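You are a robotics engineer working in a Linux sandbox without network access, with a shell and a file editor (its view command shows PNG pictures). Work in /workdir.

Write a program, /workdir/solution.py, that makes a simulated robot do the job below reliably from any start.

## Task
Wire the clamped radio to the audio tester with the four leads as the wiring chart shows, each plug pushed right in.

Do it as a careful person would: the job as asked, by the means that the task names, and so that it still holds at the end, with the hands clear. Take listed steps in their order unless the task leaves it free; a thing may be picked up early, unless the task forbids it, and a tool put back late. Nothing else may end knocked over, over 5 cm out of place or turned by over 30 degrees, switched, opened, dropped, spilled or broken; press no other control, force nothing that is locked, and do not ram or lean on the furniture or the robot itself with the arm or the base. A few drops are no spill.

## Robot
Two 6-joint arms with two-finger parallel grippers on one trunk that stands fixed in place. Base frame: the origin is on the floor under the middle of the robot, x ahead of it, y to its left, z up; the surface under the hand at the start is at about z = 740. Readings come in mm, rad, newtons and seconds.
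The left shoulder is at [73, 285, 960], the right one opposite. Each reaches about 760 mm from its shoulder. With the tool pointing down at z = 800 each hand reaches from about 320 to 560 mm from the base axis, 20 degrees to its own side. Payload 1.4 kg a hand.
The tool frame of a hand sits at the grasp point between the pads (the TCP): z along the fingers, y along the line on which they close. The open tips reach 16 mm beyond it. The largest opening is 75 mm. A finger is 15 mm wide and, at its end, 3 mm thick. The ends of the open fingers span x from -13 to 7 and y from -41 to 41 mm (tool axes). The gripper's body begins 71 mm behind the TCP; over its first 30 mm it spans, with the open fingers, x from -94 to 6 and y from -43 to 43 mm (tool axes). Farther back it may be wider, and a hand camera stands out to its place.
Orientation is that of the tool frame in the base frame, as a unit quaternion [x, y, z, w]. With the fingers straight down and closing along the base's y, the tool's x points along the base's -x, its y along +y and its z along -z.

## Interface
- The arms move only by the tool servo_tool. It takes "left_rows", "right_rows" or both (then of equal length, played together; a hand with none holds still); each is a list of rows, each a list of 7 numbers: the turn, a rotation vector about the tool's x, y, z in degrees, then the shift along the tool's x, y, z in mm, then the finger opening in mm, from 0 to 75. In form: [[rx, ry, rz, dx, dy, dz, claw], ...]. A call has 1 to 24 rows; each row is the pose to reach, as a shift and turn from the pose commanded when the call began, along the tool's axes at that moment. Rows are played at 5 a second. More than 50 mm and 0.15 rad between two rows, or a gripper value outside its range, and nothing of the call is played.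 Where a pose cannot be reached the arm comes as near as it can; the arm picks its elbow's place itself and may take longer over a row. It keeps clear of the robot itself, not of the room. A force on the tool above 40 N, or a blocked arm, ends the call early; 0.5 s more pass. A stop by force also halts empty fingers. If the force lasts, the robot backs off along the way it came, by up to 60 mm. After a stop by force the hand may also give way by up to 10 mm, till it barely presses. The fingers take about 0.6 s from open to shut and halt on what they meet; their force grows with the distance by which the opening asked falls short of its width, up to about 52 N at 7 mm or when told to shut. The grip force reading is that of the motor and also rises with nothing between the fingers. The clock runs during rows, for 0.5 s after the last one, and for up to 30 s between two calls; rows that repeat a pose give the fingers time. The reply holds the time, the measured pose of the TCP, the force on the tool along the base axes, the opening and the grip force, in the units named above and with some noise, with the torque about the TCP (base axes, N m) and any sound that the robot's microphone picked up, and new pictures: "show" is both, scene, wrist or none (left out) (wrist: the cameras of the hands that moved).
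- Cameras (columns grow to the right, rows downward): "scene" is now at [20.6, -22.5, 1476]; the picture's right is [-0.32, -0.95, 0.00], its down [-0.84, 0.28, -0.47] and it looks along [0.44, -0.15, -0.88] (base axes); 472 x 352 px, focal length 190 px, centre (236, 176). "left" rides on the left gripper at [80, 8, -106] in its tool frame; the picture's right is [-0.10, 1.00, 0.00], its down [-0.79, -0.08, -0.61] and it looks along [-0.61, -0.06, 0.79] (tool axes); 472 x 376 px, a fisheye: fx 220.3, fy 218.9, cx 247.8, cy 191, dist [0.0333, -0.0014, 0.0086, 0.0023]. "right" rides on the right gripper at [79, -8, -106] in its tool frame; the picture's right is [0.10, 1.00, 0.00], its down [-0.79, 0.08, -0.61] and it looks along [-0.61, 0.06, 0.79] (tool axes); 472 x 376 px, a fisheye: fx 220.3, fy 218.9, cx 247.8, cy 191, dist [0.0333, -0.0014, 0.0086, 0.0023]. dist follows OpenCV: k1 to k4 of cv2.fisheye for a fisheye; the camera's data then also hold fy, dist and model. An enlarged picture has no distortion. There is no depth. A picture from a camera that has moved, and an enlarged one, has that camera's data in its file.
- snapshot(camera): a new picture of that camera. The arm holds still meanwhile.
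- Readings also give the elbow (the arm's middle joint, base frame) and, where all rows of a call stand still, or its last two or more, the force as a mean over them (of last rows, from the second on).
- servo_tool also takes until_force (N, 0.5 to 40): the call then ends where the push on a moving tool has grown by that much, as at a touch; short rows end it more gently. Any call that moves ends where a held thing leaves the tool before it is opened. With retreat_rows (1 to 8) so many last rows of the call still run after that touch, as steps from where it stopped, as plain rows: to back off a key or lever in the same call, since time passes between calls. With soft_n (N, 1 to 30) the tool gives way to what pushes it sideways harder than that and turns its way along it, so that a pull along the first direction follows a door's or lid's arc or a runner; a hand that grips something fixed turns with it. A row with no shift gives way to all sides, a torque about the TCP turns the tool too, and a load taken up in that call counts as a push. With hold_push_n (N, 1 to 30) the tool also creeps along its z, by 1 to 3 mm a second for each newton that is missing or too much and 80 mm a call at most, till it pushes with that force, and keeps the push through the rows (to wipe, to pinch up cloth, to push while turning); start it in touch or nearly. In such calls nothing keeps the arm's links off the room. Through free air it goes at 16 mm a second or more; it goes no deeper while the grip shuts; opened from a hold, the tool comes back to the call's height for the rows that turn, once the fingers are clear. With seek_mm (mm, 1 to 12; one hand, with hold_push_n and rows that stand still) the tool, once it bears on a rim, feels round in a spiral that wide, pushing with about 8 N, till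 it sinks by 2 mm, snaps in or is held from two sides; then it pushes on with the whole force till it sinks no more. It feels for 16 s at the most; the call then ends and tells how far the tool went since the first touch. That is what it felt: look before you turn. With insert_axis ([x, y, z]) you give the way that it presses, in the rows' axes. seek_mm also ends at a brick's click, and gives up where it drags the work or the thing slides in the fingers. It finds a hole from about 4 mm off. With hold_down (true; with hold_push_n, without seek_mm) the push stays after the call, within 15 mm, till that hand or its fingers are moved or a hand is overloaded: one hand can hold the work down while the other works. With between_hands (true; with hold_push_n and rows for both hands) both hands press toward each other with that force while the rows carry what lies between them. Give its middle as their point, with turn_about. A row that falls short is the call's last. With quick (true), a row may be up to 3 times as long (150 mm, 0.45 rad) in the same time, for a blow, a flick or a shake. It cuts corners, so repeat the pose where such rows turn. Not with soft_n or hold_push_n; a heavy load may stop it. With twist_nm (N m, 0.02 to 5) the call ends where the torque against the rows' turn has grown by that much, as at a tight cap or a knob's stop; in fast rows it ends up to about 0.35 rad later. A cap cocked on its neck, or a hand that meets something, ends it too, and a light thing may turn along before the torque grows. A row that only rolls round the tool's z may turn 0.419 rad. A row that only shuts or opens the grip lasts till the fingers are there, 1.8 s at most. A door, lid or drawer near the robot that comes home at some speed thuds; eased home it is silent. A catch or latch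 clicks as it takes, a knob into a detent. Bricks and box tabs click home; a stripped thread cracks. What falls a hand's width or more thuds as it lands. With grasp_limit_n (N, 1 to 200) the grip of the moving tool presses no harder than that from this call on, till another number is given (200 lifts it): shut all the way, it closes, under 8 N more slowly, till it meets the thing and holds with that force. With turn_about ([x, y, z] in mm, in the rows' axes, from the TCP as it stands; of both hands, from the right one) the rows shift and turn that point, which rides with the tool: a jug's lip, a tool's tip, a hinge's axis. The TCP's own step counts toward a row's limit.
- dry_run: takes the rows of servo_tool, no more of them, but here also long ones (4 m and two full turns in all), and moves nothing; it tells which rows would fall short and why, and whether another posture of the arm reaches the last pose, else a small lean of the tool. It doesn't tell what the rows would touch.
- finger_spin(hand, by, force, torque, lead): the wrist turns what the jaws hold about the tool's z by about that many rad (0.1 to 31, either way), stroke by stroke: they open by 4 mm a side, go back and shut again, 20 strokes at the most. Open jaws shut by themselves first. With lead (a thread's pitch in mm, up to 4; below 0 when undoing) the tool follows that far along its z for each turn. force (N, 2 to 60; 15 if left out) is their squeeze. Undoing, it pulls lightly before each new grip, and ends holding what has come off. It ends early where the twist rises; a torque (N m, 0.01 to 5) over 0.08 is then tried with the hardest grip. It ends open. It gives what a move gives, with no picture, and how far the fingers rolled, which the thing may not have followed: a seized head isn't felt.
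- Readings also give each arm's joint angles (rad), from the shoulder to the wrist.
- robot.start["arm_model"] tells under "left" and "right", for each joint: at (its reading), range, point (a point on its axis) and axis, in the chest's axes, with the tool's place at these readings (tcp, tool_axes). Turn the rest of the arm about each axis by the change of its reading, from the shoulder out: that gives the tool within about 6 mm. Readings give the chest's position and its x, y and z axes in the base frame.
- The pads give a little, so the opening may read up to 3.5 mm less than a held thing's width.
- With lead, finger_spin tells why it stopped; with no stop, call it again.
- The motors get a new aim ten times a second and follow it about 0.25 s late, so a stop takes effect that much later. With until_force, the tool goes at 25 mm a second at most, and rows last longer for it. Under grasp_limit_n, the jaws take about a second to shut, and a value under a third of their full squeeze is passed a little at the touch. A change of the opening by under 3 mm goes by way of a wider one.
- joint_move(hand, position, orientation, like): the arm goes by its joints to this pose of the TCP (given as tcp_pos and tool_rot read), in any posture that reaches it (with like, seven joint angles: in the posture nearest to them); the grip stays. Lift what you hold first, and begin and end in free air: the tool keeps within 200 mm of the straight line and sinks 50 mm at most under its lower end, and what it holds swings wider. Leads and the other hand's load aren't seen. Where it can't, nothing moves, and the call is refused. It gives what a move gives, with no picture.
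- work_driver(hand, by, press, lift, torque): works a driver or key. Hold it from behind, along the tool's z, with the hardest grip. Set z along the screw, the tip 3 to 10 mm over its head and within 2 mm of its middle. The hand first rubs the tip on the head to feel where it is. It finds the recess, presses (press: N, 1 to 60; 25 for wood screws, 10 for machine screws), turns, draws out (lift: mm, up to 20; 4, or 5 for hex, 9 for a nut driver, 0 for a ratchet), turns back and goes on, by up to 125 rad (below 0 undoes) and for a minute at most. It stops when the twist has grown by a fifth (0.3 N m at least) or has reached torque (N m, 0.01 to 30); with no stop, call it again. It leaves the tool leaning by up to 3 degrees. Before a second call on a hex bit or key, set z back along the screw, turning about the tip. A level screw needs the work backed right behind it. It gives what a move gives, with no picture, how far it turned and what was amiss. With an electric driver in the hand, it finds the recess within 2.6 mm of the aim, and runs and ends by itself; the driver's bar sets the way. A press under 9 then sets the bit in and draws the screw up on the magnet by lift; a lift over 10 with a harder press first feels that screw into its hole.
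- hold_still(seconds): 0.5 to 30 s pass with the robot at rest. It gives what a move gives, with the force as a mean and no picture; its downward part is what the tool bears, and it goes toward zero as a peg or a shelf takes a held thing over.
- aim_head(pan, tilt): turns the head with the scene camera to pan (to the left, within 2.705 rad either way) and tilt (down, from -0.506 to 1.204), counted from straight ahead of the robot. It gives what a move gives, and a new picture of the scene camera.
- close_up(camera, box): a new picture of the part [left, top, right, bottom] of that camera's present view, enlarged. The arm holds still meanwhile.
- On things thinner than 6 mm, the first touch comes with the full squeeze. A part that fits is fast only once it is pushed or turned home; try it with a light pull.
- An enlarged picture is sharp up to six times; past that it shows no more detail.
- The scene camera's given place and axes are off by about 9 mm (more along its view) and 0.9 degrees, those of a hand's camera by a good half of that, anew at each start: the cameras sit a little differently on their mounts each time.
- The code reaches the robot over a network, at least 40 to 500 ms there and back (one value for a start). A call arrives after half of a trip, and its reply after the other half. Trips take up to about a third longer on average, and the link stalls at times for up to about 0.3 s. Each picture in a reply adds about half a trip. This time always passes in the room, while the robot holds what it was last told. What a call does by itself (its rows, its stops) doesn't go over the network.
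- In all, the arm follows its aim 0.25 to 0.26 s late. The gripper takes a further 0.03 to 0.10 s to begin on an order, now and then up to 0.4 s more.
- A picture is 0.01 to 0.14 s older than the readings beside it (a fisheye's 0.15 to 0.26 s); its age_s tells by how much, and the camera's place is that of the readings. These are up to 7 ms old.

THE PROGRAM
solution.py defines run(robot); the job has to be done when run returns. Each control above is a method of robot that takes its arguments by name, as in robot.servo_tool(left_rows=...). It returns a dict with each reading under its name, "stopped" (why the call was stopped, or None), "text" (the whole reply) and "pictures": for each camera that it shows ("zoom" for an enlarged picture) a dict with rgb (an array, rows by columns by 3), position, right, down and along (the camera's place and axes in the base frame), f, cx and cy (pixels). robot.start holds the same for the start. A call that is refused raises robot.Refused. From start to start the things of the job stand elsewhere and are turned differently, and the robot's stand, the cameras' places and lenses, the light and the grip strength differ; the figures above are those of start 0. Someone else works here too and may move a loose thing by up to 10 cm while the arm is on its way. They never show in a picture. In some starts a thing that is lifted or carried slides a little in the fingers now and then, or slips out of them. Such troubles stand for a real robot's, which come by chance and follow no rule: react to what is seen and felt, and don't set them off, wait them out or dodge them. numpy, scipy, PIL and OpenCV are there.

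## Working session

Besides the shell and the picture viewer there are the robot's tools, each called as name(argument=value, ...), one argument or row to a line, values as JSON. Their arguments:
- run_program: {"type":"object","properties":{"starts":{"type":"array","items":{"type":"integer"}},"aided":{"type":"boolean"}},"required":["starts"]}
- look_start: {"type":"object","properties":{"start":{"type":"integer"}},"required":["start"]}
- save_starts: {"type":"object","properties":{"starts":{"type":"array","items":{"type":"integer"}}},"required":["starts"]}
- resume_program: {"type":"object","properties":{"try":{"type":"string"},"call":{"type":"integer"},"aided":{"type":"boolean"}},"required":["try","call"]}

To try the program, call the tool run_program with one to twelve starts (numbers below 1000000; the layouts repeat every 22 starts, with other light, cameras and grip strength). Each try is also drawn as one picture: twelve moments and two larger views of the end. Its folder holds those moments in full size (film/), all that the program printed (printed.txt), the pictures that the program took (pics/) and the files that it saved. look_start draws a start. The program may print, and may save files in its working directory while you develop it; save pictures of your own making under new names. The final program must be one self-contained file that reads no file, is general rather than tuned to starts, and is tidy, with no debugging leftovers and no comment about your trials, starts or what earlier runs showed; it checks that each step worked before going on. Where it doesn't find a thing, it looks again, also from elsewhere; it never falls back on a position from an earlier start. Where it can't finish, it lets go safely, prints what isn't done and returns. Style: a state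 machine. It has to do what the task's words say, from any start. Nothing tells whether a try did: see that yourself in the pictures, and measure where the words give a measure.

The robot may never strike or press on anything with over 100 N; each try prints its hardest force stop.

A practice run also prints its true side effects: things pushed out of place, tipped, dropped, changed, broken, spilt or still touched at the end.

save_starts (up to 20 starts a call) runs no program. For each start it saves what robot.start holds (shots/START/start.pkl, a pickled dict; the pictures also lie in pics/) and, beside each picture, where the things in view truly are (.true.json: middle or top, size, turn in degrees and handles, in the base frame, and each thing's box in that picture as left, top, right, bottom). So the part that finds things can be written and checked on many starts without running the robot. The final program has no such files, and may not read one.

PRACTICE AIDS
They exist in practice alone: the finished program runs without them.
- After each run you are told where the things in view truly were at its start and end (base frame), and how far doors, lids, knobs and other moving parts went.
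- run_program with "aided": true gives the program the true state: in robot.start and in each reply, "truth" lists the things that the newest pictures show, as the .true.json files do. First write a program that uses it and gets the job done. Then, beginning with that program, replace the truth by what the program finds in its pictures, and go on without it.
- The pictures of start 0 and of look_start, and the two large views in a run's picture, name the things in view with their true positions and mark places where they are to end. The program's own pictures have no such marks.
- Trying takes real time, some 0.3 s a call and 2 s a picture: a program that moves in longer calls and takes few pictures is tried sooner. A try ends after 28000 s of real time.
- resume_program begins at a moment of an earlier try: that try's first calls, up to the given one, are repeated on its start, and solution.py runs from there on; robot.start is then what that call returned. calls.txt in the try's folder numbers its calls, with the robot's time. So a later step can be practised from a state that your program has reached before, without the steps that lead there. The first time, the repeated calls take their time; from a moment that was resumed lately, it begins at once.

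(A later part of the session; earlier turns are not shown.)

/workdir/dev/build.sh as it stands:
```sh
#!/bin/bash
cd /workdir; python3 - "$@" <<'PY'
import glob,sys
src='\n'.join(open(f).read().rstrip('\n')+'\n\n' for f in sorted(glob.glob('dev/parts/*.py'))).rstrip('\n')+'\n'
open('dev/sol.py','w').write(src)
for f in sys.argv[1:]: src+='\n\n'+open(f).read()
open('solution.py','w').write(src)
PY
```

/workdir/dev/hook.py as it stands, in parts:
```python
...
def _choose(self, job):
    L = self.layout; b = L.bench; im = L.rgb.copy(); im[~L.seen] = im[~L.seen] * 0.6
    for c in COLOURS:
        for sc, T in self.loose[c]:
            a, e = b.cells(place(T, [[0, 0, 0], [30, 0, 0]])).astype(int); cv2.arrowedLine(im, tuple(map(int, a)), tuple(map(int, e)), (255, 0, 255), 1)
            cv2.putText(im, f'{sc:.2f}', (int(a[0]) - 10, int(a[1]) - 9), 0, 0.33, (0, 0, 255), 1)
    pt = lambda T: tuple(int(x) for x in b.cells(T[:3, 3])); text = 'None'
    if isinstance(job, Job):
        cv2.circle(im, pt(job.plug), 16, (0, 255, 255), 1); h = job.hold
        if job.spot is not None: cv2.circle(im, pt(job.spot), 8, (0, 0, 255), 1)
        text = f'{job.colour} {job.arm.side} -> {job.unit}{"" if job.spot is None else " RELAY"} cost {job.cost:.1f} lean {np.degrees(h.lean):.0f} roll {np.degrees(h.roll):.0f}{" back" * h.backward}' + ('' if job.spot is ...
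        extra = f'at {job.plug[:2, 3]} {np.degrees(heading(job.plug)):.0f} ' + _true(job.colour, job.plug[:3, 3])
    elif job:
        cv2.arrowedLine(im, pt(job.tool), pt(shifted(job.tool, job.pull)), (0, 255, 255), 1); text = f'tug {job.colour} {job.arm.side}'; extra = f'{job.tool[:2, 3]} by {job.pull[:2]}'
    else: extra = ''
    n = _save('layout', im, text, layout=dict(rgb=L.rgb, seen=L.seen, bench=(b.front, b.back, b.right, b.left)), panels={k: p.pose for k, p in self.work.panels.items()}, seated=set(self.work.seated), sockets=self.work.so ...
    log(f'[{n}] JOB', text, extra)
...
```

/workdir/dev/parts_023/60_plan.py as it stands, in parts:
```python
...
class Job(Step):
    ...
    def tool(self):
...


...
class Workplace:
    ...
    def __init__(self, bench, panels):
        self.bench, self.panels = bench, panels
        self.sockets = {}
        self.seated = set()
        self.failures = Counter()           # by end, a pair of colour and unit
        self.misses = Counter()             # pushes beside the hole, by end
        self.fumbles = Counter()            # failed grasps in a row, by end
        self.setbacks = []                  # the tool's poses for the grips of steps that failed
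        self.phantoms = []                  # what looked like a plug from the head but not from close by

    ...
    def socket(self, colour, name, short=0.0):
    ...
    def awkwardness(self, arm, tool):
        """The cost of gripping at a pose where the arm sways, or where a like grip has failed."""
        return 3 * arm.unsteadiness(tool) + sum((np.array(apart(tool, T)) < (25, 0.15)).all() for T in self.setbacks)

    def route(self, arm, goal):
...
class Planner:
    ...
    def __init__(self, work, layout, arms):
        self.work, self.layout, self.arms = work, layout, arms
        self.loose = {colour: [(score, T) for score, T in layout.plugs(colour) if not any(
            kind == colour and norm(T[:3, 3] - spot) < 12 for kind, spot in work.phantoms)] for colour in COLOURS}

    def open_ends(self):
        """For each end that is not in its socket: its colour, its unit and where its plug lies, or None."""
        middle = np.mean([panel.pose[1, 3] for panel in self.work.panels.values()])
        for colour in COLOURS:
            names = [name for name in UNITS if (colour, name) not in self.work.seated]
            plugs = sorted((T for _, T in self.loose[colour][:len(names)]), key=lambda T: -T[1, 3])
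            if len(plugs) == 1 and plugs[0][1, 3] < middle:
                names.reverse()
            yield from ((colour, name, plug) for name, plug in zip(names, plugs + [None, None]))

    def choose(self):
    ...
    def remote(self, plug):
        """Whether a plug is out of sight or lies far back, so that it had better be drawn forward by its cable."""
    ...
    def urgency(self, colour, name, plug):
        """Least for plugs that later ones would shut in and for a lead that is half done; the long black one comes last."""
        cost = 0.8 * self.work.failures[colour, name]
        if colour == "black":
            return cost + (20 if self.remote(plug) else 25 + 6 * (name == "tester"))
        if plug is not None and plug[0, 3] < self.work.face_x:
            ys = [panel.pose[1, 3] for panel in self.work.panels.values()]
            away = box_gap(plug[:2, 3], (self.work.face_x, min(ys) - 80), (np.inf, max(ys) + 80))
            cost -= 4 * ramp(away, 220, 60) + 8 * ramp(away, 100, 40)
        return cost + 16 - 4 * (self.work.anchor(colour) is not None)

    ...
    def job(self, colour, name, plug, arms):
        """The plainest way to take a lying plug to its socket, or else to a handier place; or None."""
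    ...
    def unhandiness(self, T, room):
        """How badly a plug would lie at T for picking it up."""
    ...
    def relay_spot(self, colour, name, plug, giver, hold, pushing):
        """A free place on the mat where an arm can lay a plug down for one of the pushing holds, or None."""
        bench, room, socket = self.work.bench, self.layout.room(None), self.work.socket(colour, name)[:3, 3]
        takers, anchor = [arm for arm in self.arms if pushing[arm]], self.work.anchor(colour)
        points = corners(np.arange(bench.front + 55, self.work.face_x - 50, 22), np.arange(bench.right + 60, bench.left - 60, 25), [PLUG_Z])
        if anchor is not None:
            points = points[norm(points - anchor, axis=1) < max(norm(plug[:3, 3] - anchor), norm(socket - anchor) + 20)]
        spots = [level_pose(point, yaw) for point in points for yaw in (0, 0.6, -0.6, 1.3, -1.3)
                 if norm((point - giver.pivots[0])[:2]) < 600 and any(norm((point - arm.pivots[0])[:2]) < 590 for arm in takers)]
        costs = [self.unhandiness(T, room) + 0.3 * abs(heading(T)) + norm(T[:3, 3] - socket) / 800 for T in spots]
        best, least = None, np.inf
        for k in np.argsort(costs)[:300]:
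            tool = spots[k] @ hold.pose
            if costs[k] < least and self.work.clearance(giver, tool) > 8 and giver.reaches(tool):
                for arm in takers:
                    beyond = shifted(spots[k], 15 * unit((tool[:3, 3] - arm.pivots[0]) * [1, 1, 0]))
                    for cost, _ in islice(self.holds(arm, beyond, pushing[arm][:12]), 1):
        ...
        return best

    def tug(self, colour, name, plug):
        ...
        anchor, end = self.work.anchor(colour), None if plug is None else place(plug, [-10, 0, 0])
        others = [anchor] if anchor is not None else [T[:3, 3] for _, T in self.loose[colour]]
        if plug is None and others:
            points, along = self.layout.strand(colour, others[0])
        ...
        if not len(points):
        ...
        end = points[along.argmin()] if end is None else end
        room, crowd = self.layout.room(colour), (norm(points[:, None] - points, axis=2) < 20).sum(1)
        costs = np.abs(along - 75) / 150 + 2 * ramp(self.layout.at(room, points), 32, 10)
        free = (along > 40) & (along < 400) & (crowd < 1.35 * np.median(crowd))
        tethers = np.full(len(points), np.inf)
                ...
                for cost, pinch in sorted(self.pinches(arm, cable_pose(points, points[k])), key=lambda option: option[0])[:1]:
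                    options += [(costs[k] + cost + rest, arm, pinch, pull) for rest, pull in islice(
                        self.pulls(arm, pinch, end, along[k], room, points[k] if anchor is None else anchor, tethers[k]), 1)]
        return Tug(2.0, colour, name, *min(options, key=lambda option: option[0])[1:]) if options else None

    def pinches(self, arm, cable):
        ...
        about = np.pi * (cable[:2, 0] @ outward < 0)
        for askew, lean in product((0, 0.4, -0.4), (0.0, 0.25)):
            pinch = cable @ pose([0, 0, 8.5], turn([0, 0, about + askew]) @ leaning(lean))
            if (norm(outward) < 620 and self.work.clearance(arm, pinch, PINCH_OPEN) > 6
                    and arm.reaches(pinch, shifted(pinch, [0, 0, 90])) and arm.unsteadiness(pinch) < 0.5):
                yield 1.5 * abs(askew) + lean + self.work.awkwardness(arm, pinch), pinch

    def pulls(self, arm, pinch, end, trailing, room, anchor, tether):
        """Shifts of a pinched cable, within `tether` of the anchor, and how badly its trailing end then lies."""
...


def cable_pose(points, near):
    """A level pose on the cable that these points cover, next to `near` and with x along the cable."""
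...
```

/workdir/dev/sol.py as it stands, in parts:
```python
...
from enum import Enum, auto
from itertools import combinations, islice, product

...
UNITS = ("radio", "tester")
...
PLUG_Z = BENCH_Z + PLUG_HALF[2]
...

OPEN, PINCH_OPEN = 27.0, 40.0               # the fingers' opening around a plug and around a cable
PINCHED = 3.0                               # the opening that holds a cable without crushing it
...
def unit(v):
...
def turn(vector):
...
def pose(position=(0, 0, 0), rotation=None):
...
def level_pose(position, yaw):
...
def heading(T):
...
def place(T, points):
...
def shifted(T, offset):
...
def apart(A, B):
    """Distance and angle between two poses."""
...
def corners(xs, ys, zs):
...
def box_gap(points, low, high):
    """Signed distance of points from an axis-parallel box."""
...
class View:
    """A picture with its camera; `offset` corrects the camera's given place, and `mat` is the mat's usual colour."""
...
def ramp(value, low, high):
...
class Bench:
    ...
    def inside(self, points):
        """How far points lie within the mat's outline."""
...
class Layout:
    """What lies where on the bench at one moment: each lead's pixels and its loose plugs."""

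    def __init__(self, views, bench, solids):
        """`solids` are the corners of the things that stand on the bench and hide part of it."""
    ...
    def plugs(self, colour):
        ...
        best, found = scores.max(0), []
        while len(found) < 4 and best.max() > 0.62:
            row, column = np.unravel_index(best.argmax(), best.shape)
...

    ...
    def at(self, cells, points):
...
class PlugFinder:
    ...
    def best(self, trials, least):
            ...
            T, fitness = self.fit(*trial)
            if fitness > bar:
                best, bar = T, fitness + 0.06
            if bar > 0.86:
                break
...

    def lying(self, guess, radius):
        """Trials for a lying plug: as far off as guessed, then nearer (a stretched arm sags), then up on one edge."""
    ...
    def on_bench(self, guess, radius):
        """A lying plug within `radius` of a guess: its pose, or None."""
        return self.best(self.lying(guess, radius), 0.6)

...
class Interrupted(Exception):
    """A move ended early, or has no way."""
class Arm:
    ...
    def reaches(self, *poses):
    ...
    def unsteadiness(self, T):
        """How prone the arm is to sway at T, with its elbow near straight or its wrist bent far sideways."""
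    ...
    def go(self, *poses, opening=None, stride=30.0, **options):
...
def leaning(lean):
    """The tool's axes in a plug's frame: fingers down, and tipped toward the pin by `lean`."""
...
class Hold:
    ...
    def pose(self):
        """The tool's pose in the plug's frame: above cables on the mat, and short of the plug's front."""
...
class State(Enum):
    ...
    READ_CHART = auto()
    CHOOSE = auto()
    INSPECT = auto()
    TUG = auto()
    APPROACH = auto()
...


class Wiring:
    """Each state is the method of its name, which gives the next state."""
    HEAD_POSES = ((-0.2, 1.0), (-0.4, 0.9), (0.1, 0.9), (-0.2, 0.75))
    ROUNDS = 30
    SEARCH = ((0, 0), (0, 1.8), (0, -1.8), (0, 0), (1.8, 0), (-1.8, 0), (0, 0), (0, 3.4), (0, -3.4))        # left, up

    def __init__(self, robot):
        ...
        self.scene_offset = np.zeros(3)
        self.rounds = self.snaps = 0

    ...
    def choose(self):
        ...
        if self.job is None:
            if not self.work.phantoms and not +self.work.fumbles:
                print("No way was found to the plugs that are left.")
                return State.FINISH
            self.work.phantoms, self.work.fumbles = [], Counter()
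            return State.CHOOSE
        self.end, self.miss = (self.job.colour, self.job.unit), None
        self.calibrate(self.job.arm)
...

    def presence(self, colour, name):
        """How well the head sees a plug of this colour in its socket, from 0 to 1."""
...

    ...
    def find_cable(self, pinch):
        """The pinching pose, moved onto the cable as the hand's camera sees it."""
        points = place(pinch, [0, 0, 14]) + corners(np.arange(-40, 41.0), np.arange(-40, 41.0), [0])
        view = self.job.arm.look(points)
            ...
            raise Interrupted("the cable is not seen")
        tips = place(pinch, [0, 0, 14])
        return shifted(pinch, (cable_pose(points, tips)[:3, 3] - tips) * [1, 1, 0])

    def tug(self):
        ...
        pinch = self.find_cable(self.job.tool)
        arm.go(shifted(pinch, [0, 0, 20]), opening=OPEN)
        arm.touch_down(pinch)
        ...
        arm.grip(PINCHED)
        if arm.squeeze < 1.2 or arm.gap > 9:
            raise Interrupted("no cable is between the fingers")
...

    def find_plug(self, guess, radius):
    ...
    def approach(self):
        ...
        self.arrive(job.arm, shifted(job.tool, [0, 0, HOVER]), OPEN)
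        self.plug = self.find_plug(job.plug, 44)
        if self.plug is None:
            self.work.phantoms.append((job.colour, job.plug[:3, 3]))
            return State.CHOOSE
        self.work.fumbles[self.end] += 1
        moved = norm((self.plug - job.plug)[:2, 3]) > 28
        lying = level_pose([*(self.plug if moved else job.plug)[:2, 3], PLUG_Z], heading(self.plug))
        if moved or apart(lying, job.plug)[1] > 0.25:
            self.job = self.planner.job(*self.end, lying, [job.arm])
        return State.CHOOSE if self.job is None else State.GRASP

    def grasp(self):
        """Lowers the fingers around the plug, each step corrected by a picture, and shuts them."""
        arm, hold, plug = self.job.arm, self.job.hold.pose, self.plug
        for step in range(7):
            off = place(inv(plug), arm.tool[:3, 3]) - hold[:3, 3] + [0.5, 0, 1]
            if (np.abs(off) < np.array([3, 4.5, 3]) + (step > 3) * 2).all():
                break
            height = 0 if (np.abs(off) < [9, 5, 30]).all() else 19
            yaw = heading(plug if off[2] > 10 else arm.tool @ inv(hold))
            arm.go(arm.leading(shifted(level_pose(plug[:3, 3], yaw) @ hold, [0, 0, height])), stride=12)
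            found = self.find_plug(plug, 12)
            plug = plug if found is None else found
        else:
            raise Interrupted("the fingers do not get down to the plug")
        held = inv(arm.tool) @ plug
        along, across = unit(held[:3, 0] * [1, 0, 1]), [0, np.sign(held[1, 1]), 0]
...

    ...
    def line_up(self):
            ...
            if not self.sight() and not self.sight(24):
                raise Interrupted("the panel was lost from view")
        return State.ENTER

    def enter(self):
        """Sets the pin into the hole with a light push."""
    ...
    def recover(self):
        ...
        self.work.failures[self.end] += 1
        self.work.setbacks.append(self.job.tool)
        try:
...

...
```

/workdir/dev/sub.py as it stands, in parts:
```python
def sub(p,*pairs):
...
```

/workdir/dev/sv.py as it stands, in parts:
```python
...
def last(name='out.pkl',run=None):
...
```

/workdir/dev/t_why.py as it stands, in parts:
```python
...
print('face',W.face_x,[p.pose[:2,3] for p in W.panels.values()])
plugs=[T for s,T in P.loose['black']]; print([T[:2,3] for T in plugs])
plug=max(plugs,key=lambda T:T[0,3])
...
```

View /workdir/tmp/a.png

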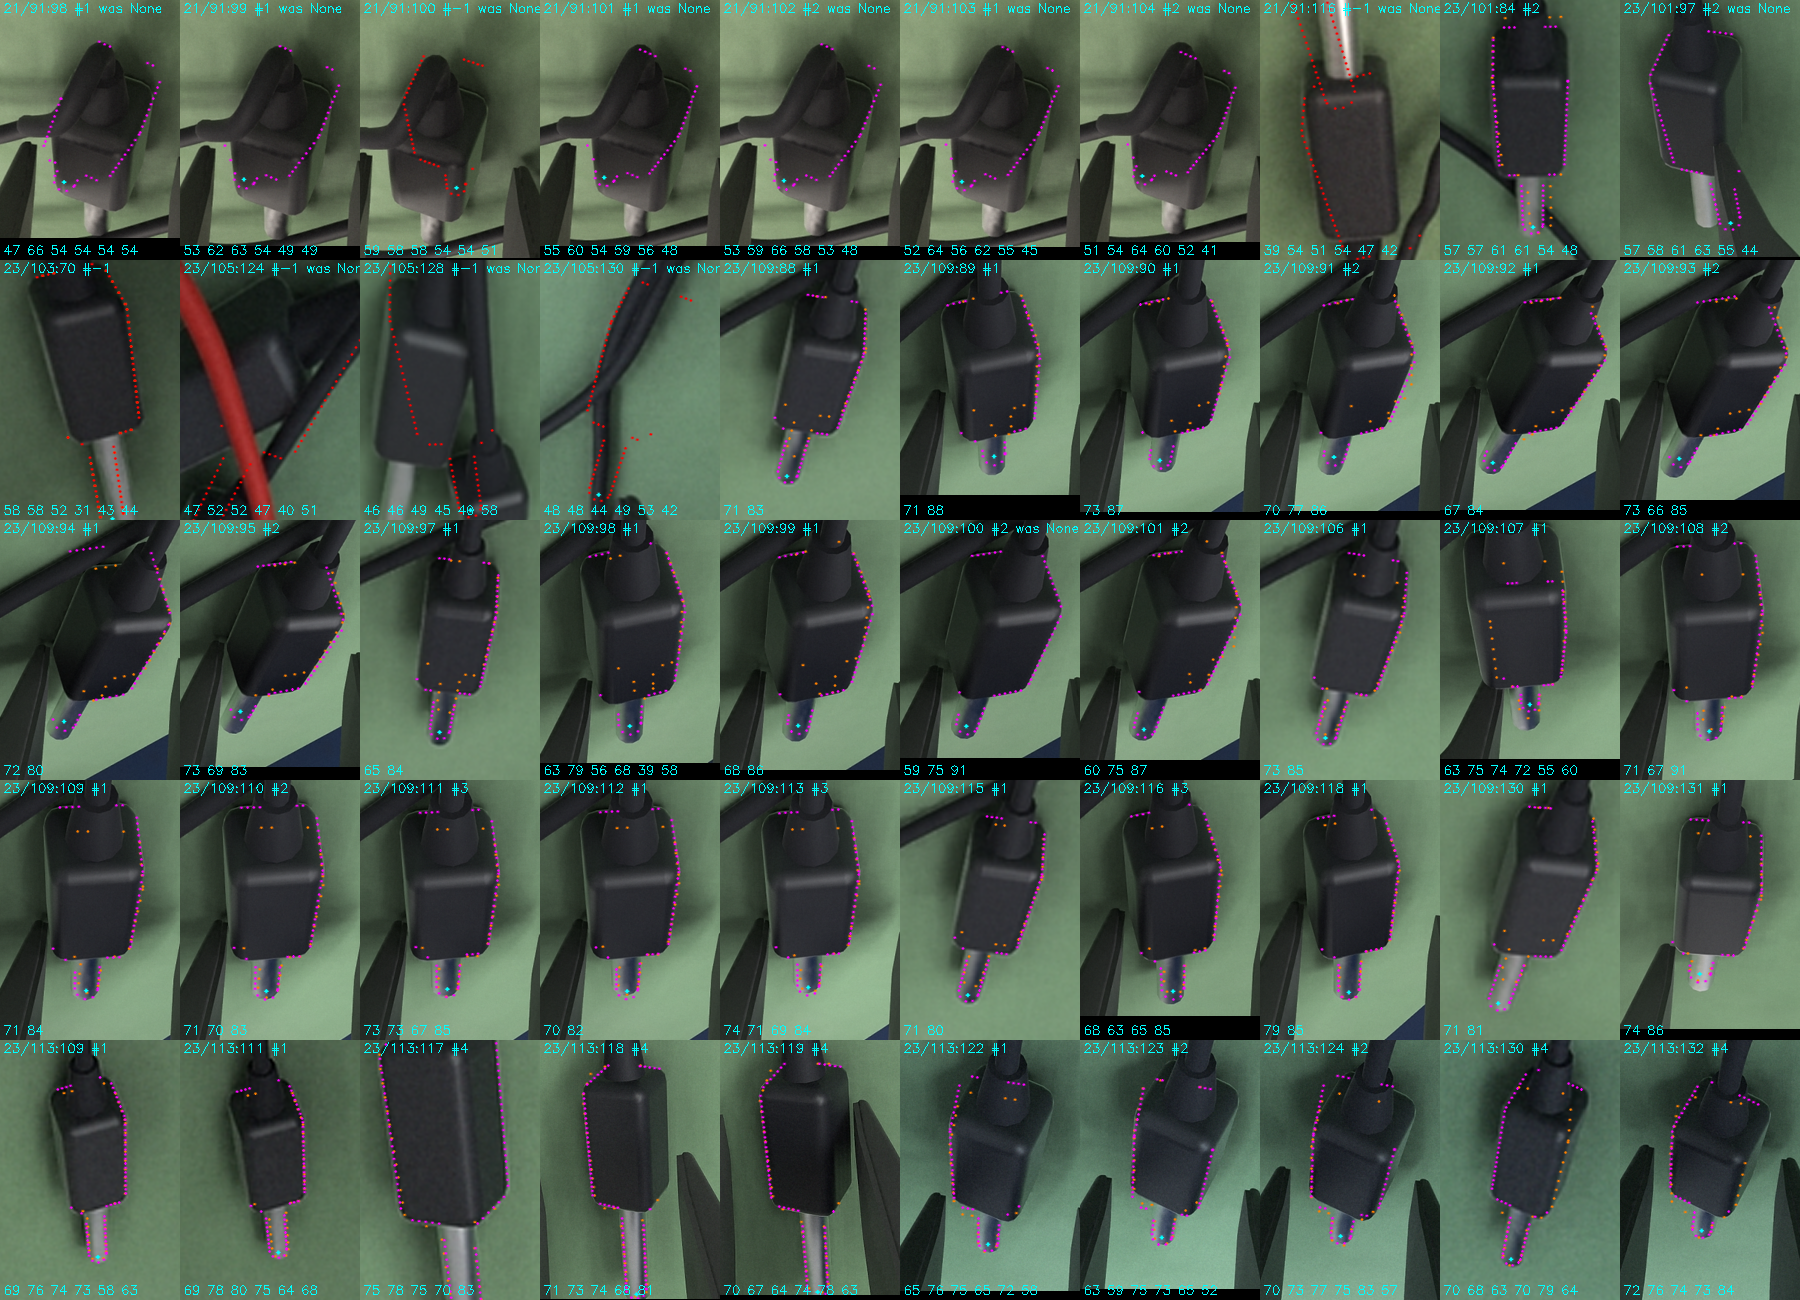

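```bash
cd /workdir && python3 - <<'E'
import sys; sys.path.insert(0,'dev')
from sub import sub
sub('40_plug',('''            if fitness > bar:
                best, bar = T, fitness + 0.06
''','''            best, bar = (T, fitness + 0.06) if fitness > bar else (best, max(bar, least + 0.06))
'''),('return self.best(self.lying(guess, radius), 0.6)','return self.best(self.lying(guess, radius), 0.6 if radius < 20 else 0.54)'))
sub('00_head',('OPEN, PINCH_OPEN = 27.0, 40.0 ','OPEN, PINCH_OPEN = 27.0, 34.0 '))
sub('60_plan',
("        self.setbacks = []                  # the tool's poses for the grips of steps that failed",
 "        self.setbacks = []                  # the steps that failed"),
('''        """The cost of gripping at a pose where the arm sways, or where a like grip has failed."""
        return 3 * arm.unsteadiness(tool) + sum((np.array(apart(tool, T)) < (25, 0.15)).all() for T in self.setbacks)
''','''        """The cost of gripping at a pose where the arm sways or sags, or where it has failed before."""
        failed = [apart(tool, step.tool) for step in self.setbacks if step.arm is arm]
        return (3 * arm.unsteadiness(tool) + ramp(norm((tool[:3, 3] - arm.pivots[0])[:2]), 500, 600)
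                + sum(0.7 + (angle < 0.15) for distance, angle in failed if distance < 30))
'''),
('''        self.loose = {colour: [(score, T) for score, T in layout.plugs(colour) if not any(
            kind == colour and norm(T[:3, 3] - spot) < 12 for kind, spot in work.phantoms)] for colour in COLOURS}
''','''        self.loose = {colour: self.likely(colour) for colour in COLOURS}

    def likely(self, colour):
        """The poses of a lead's loose plugs, as far as they are seen."""
        found = [(score - 0.15 * sum(job.colour == colour and apart(T, job.plug)[0] < 12 for job in self.work.phantoms), T)
                 for score, T in self.layout.plugs(colour)]
        found = [T for score, T in sorted(found, key=lambda item: -item[0]) if score > self.layout.LIKELY]
        return found[:sum((colour, name) not in self.work.seated for name in UNITS)]
'''),
('''            plugs = sorted((T for _, T in self.loose[colour][:len(names)]), key=lambda T: -T[1, 3])
            if len(plugs) == 1 and plugs[0][1, 3] < middle:
                names.reverse()
            yield from ((colour, name, plug) for name, plug in zip(names, plugs + [None, None]))
''','''            plugs = sorted(self.loose[colour], key=lambda T: -T[1, 3])
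            if len(plugs) == 1 and plugs[0][1, 3] < middle:
                names.reverse()
            pairing = product if colour == "black" else zip             # the long lead reaches either way round
            yield from ((colour, name, plug) for name, plug in pairing(names, (plugs + [None, None])[:len(names)]))
'''),
('''        """Least for plugs that later ones would shut in and for a lead that is half done; the long black one comes last."""
        cost = 0.8 * self.work.failures[colour, name]
        if colour == "black":
            return cost + (20 if self.remote(plug) else 25 + 6 * (name == "tester"))
''','''        """Least for plugs near the panels and for a lead that is half done; the long black one comes last.

        An end waits while its cable would hang down from the socket onto another lead's plug."""
        cost = 0.8 * self.work.failures[colour, name]
        if colour == "black":
            return cost + 45 - 5 * self.remote(plug) + 6 * (name == "tester")
        below = inv(self.work.socket(colour, name))
        cost += 10 * any(box_gap(place(below, T[:3, 3])[:2], (-115, 0), (15, 0)) < 36
                         for other in COLOURS if other not in (colour, "black") for T in self.loose[other])
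'''),
('norm(T[:3, 3] - socket) / 800','norm(T[:3, 3] - socket) / 400'),
('shifted(spots[k], 15 * unit(','shifted(spots[k], 25 * unit('),
('''        others = [anchor] if anchor is not None else [T[:3, 3] for _, T in self.loose[colour]]
''','''        others = [anchor] if anchor is not None else [T[:3, 3] for T in self.loose[colour] if T is not plug]
'''),
('''(norm(points[:, None] - points, axis=2) < 20).sum(1)
        costs = np.abs(along - 75) / 150 + 2 * ramp(self.layout.at(room, points), 32, 10)
''','''(norm(points[:, None] - points, axis=2) < 24).sum(1)
        costs = np.abs(along - 75) / 150 + 8 * ramp(self.layout.at(room, points), 36, 8) ** 2
'''),
('''                    options += [(costs[k] + cost + rest, arm, pinch, pull) for rest, pull in islice(
                        self.pulls(arm, pinch, end, along[k], room, points[k] if anchor is None else anchor, tethers[k]), 1)]
''','''                    pulls = self.pulls(pinch, end, along[k], room, others, tethers[k])
                    options += islice(((costs[k] + cost + rest, arm, pinch, pull) for rest, pull in pulls
                                       if self.can_pull(arm, pinch, pull)), 1)
'''),
('''        for askew, lean in product((0, 0.4, -0.4), (0.0, 0.25)):
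            pinch = cable @ pose([0, 0, 8.5], turn([0, 0, about + askew]) @ leaning(lean))
            if (norm(outward) < 620 and self.work.clearance(arm, pinch, PINCH_OPEN) > 6
                    and arm.reaches(pinch, shifted(pinch, [0, 0, 90])) and arm.unsteadiness(pinch) < 0.5):
                yield 1.5 * abs(askew) + lean + self.work.awkwardness(arm, pinch), pinch
''','''        for askew, lean in product((0, 0.4, -0.4, 0.8, -0.8), (0.0, 0.25)):
            pinch = cable @ pose([0, 0, 8.5], turn([0, 0, about + askew]) @ leaning(lean))
            clearance = min(self.work.clearance(arm, pinch, PINCH_OPEN), 12)
            if (norm(outward) < 620 and clearance > 1 and arm.reaches(pinch, shifted(pinch, [0, 0, 90]))
                    and arm.unsteadiness(pinch) < 0.5):
                yield 1.5 * abs(askew) + lean + (12 - clearance) / 10 + self.work.awkwardness(arm, pinch), pinch
'''))
src=open('dev/parts/60_plan.py').read()
a=src.index('    def pulls(self'); b=src.index('def cable_pose')
src=src[:a]+'''    def pulls(self, pinch, end, trailing, room, others, tether):
        """Shifts of a pinched cable, within `tether` of its other end, with their costs, the least first.

        The fingers should not cross another lead, and the trailing end should come to lie well and by itself."""
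        options = []
        for angle, length in product(np.radians(np.arange(0, 360, 20)), (70, 110, 150, 200)):
            pull = length * np.array([np.cos(angle), np.sin(angle), 0])
            path, tail = np.linspace(0, 1, 11)[:, None] * pull + pinch[:3, 3] * [1, 1, 0], end * [1, 1, 0]
            slack = max(norm(tail - path[0]), 0.9 * trailing)
            for hand in path:
                tail = hand + unit(tail - hand) * min(slack, norm(tail - hand))
            rest = level_pose(tail + [0, 0, PLUG_Z], np.arctan2(*(tail - hand)[1::-1]))
            if (norm((tail - end)[:2]) > 40 and self.work.bench.inside(hand) > 30
                    and all(norm((hand - other)[:2]) < tether for other in others)):
                options.append((self.unhandiness(rest, room) + length / 300 + 4 * ramp(self.layout.at(room, path[2:]).min(), 32, 12)
                                + sum(4 * ramp(norm((tail - other)[:2]), 95, 35) for other in others), pull))
        return sorted(options, key=lambda option: option[0])[:25]

    def can_pull(self, arm, pinch, pull):
        stops = [shifted(pinch, pull * share) for share in (0.25, 0.5, 0.75, 1)]
        return all(self.work.clearance(arm, T, PINCH_OPEN) > 1 for T in stops) and arm.reaches(*stops[1::2])


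'''+src[b:]
open('dev/parts/60_plan.py','w').write(src)
sub('60_plan',("        self.phantoms = []                  # what looked like a plug from the head but not from close by",
 "        self.phantoms = []                  # the jobs whose plug was seen from the head but not from close by"))
sub('30_scene',('''    """What lies where on the bench at one moment: each lead's pixels and its loose plugs."""
''','''    """What lies where on the bench at one moment: each lead's pixels and its loose plugs."""
    LIKELY = 0.62               # the least score of a plug
'''),('best.max() > 0.62:','best.max() > self.LIKELY:'))
sub('70_machine',('ROUNDS = 30','ROUNDS = 70'),
('self.rounds = self.snaps = 0','self.rounds = self.snaps = self.blanks = 0'),
('''            if not self.work.phantoms and not +self.work.fumbles:
                print("No way was found to the plugs that are left.")
                return State.FINISH
            self.work.phantoms, self.work.fumbles = [], Counter()
            return State.CHOOSE
''','''            return State.LOOK_AGAIN
'''),
('''    def presence(self''','''    def look_again(self):
        """With no step found, forgets what was ruled out and turns the head for another view."""
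        self.blanks += 1
        if self.blanks > 2 * len(self.HEAD_POSES):
            print("No way was found to the plugs that are left.")
            return State.FINISH
        self.work.phantoms, self.work.fumbles = [], Counter()
        pan, tilt = self.HEAD_POSES[-self.blanks % len(self.HEAD_POSES)]
        self.scene = View(self.robot.aim_head(pan=pan, tilt=tilt)["pictures"]["scene"])
        return State.CHOOSE

    def presence(self'''),
('''    CHOOSE = auto()
''','''    CHOOSE = auto()
    LOOK_AGAIN = auto()
'''),
('((-0.2, 1.0), (-0.4, 0.9), (0.1, 0.9), (-0.2, 0.75))','((-0.2, 1.0), (-0.2, 0.75), (-0.4, 0.9), (0.1, 0.9))'),
('''        points = place(pinch, [0, 0, 14]) + corners(''','''        tips = place(pinch, [2, 0, 14])
        points = tips + corners('''),
('''        tips = place(pinch, [0, 0, 14])
        return shifted''','''        return shifted'''),
('arm.go(shifted(pinch, [0, 0, 20]), opening=OPEN)','arm.go(shifted(pinch, [0, 0, 20]))'),
('arm.squeeze < 1.2','arm.squeeze < 0.6'),
('''        self.plug = self.find_plug(job.plug, 44)
        if self.plug is None:
            self.work.phantoms.append((job.colour, job.plug[:3, 3]))
            return State.CHOOSE
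        self.work.fumbles[self.end] += 1
''','''        self.work.fumbles[self.end] += 1
        self.plug = self.find_plug(job.plug, 44)
        if self.plug is None:
            self.work.phantoms.append(job)
            raise Interrupted("the plug is not seen from close by")
'''),
('''            self.job = self.planner.job(*self.end, lying, [job.arm])
        return State.CHOOSE if self.job is None else State.GRASP
''','''            job = self.planner.job(*self.end, lying, [job.arm])
        if job is None:
            raise Interrupted("the plug cannot be gripped as it lies")
        self.job = job
        return State.GRASP
'''),
('''        """Lowers the fingers around the plug, each step corrected by a picture, and shuts them."""
        arm, hold, plug = self.job.arm, self.job.hold.pose, self.plug
        for step in range(7):
            off = place(inv(plug), arm.tool[:3, 3]) - hold[:3, 3] + [0.5, 0, 1]
            if (np.abs(off) < np.array([3, 4.5, 3]) + (step > 3) * 2).all():
                break
            height = 0 if (np.abs(off) < [9, 5, 30]).all() else 19
''','''        """Lowers the fingers around the plug, each step corrected by a picture, and shuts them.

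        A finger may meet the mat or a cable early, so the leeway grows with each step that was meant to be the last."""
        arm, hold, plug, lows = self.job.arm, self.job.hold.pose, self.plug, 0
        for step in count():
            off = place(inv(level_pose(plug[:3, 3], heading(plug))), arm.tool[:3, 3]) - hold[:3, 3] + [0, 0, 0.7]
            if (np.abs(off) < np.array([3, 4.5, 3]) + np.clip(lows - 1, 0, 2) * np.array([1.5, 0.75, 2.2])).all():
                break
            if step == 8 or lows == 5:
                raise Interrupted("the fingers do not get down to the plug")
            height = 0 if (np.abs(off) < [9, 5 + step / 3, 30]).all() else 19
            lows += height == 0
'''),
('''            plug = plug if found is None else found
        else:
            raise Interrupted("the fingers do not get down to the plug")
''','''            plug = plug if found is None else found
'''),
('''                raise Interrupted("the panel was lost from view")
''','''                raise Interrupted("the panel was lost from view")
        if norm(self.miss[1:] - aside) > 7 or self.miss[0] < -22:
            raise Interrupted("something holds the plug back")
'''),
('self.work.setbacks.append(self.job.tool)','self.work.setbacks.append(self.job)'))
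sub('00_head',('import combinations, islice, product','import combinations, count, islice, product'))
h=open('dev/hook.py').read()
h=h.replace("for sc, T in self.loose[c]:","for sc, T in L.plugs(c) if any((c, u) not in self.work.seated for u in UNITS) else []:")
open('dev/hook.py','w').write(h)
E
grep -n "count" dev/parts/*.py | grep -v "70_machine\|00_head" | cut -c1-150; sed -i "s/plugs=\[T for s,T in P.loose\['black'\]\]/plugs=P.loose['black']/" dev/t_why.py; bash dev/build.sh; python3 dev/t_tug.py 023_start101:81 023_start101:115 023_start101:117 023_start105:95 023_start105:97 023_start98:69 023_start98:73 023_start104:69 023_start113:105 023_start113:108 023_start113:137 023_start99:87
```

```text
dev/parts/20_view.py:91:    With `vivid` under 1, paler reds, yellows and blacks count too."""
dev/parts/30_scene.py:43:    green = labels == np.bincount(labels[mat > 0], minlength=2).argmax()
dev/parts/30_scene.py:56:    count, labels = cv2.connectedComponents((np.abs(reach - np.percentile(reach, 25)) < 25).astype(np.uint8)[None])
dev/parts/30_scene.py:57:    spans = [np.nonzero(labels[0] == k)[0] for k in range(1, count)]
dev/parts/30_scene.py:72:    count, labels, boxes, _ = cv2.connectedComponentsWithStats((dark > 0.35).astype(np.uint8))
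dev/parts/30_scene.py:74:    for k in range(1, count):
dev/parts/30_scene.py:172:            start = points[pieces == np.bincount(pieces).argmax()][0] if start is None else start
dev/parts/35_chart.py:5:    count, labels, boxes, _ = cv2.connectedComponentsWithStats((likeness > 0.5).astype(np.uint8))
dev/parts/35_chart.py:6:    bars = [k for k in range(1, count) if boxes[k, 2] > max(12, 2 * boxes[k, 3])]
dev/parts/40_plug.py:20:        finger = np.argwhere(labels == np.bincount(labels[(near > 0) & (labels > 0)], minlength=1).argmax())[:, ::-1]
dev/parts/40_plug.py:42:        count = int(norm((unit(b - eye) - unit(a - eye)) @ plane)) + 1
dev/parts/40_plug.py:43:        points.extend(np.linspace(a, b, count) + normal * rounding)
dev/parts/40_plug.py:44:        outward.extend([normal] * count)
dev/parts/40_plug.py:55:    HIDDEN = 0.4                # what a point counts that another lead covers
dev/parts/45_panel.py:106:    count = np.maximum(sums(clear, ones), 1)
dev/parts/45_panel.py:108:    scatter = (sums(shown ** 2, ones) - mine ** 2 / count) * (sums(clear, patch ** 2) - its ** 2 / count)
dev/parts/45_panel.py:109:    enough = (count > 0.6 * patch.size) & (its > 0.6 * patch.sum())
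dev/parts/45_panel.py:110:    return enough * (sums(shown, patch) - mine * its / count) / np.sqrt(np.maximum(scatter, 1e-2))
dev/parts/45_panel.py:114:    """Where the parabola through three values peaks, counted from the middle one."""
dev/parts/50_arm.py:131:    def arc(self, postures, count):
dev/parts/50_arm.py:135:        return [self.forward(q)[0] for a, b in zip(postures, postures[1:]) for q in np.linspace(a, b, count)]
023_start101:81 Tug 42.0 black radio left [510. 310.] by [-188.  -68.] 0.6s
023_start101:115 Tug 48.0 black tester left [376. 126.] by [-12. -69.] 1.4s
023_start101:117 None 1.3s
023_start105:95 Tug 42.0 black radio left [552. 246.] by [-188.  -68.] 0.9s
023_start105:97 Tug 42.0 black radio left [494. 206.] by [-66.  24.] 0.6s
023_start98:69 Tug 42.0 black radio left [543. 120.] by [-188.  -68.] 3.3s
023_start98:73 Tug 42.0 black radio right [446.  -1.] by [-75. 130.] 1.4s
023_start104:69 Tug 42.0 black radio left [503.  81.] by [-200.    0.] 1.5s
023_start113:105 Tug 42.0 black radio left [544. 235.] by [-200.    0.] 1.4s
023_start113:108 Job 46.5 black radio left at [459. 213.] -6 lean 35 roll 0 1.9s
023_start113:137 Job 47.7 black radio left at [515. 187.] 30 lean 20 roll -21 2.4s
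023_start99:87 Tug 42.0 black radio left [435.  32.] by [-115.  -96.] 1.4s
```

View /workdir/tmp/a.png

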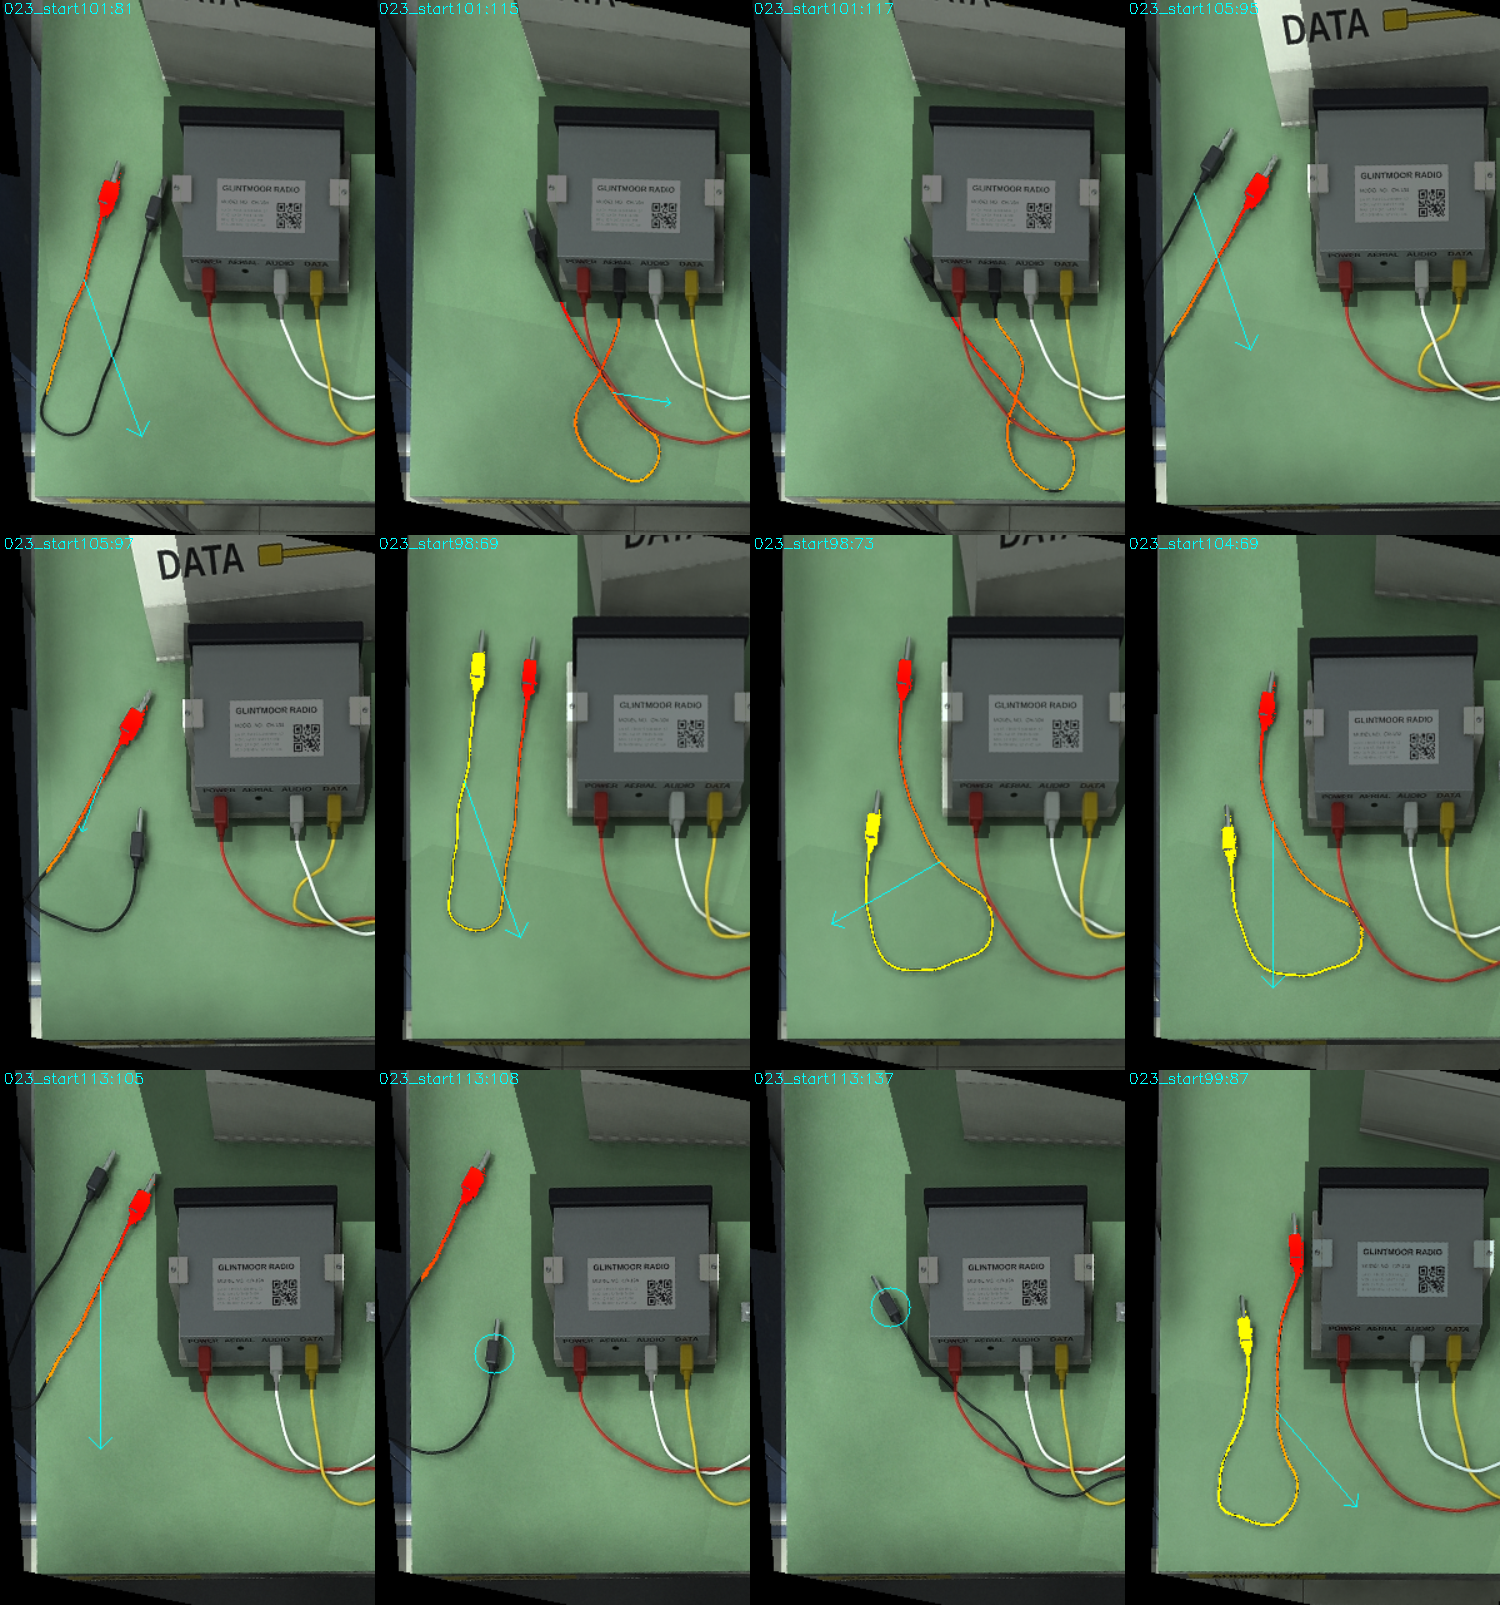

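```bash
cd /workdir && ls && ls dev dev/parts && wc -l dev/parts/*.py && bash dev/build.sh dev/hook.py && python3 -c "import ast;ast.parse(open('solution.py').read());print('ok')"
```

```text
dev
pics
runs
shots
solution.py
start0
tmp
dev:
__pycache__
base.py
brief.sh
build.sh
draw.py
exp_pinch.py
gt.py
hook.py
parts
parts_018
parts_019
parts_020
parts_021
parts_023
show.py
sol.py
sol_020.py
sub.py
sv.py
t_bench.py
t_black.py
t_chain.py
t_chain2.py
t_depth.py
t_gt.py
t_hand.py
t_lag.py
t_moves.py
t_multi.py
t_pinch.py
t_plan2.py
t_route.py
t_route2.py
t_still.py
t_sway.py
t_tips.py
t_track.py
t_tug.py
t_units.py
t_why.py
top.py
vis.py

dev/parts:
00_head.py
10_geometry.py
20_view.py
30_scene.py
35_chart.py
40_plug.py
45_panel.py
50_arm.py
60_plan.py
70_machine.py
   48 dev/parts/00_head.py
   81 dev/parts/10_geometry.py
  165 dev/parts/20_view.py
  178 dev/parts/30_scene.py
   74 dev/parts/35_chart.py
  165 dev/parts/40_plug.py
  115 dev/parts/45_panel.py
  216 dev/parts/50_arm.py
  285 dev/parts/60_plan.py
  495 dev/parts/70_machine.py
 1822 total
ok
```

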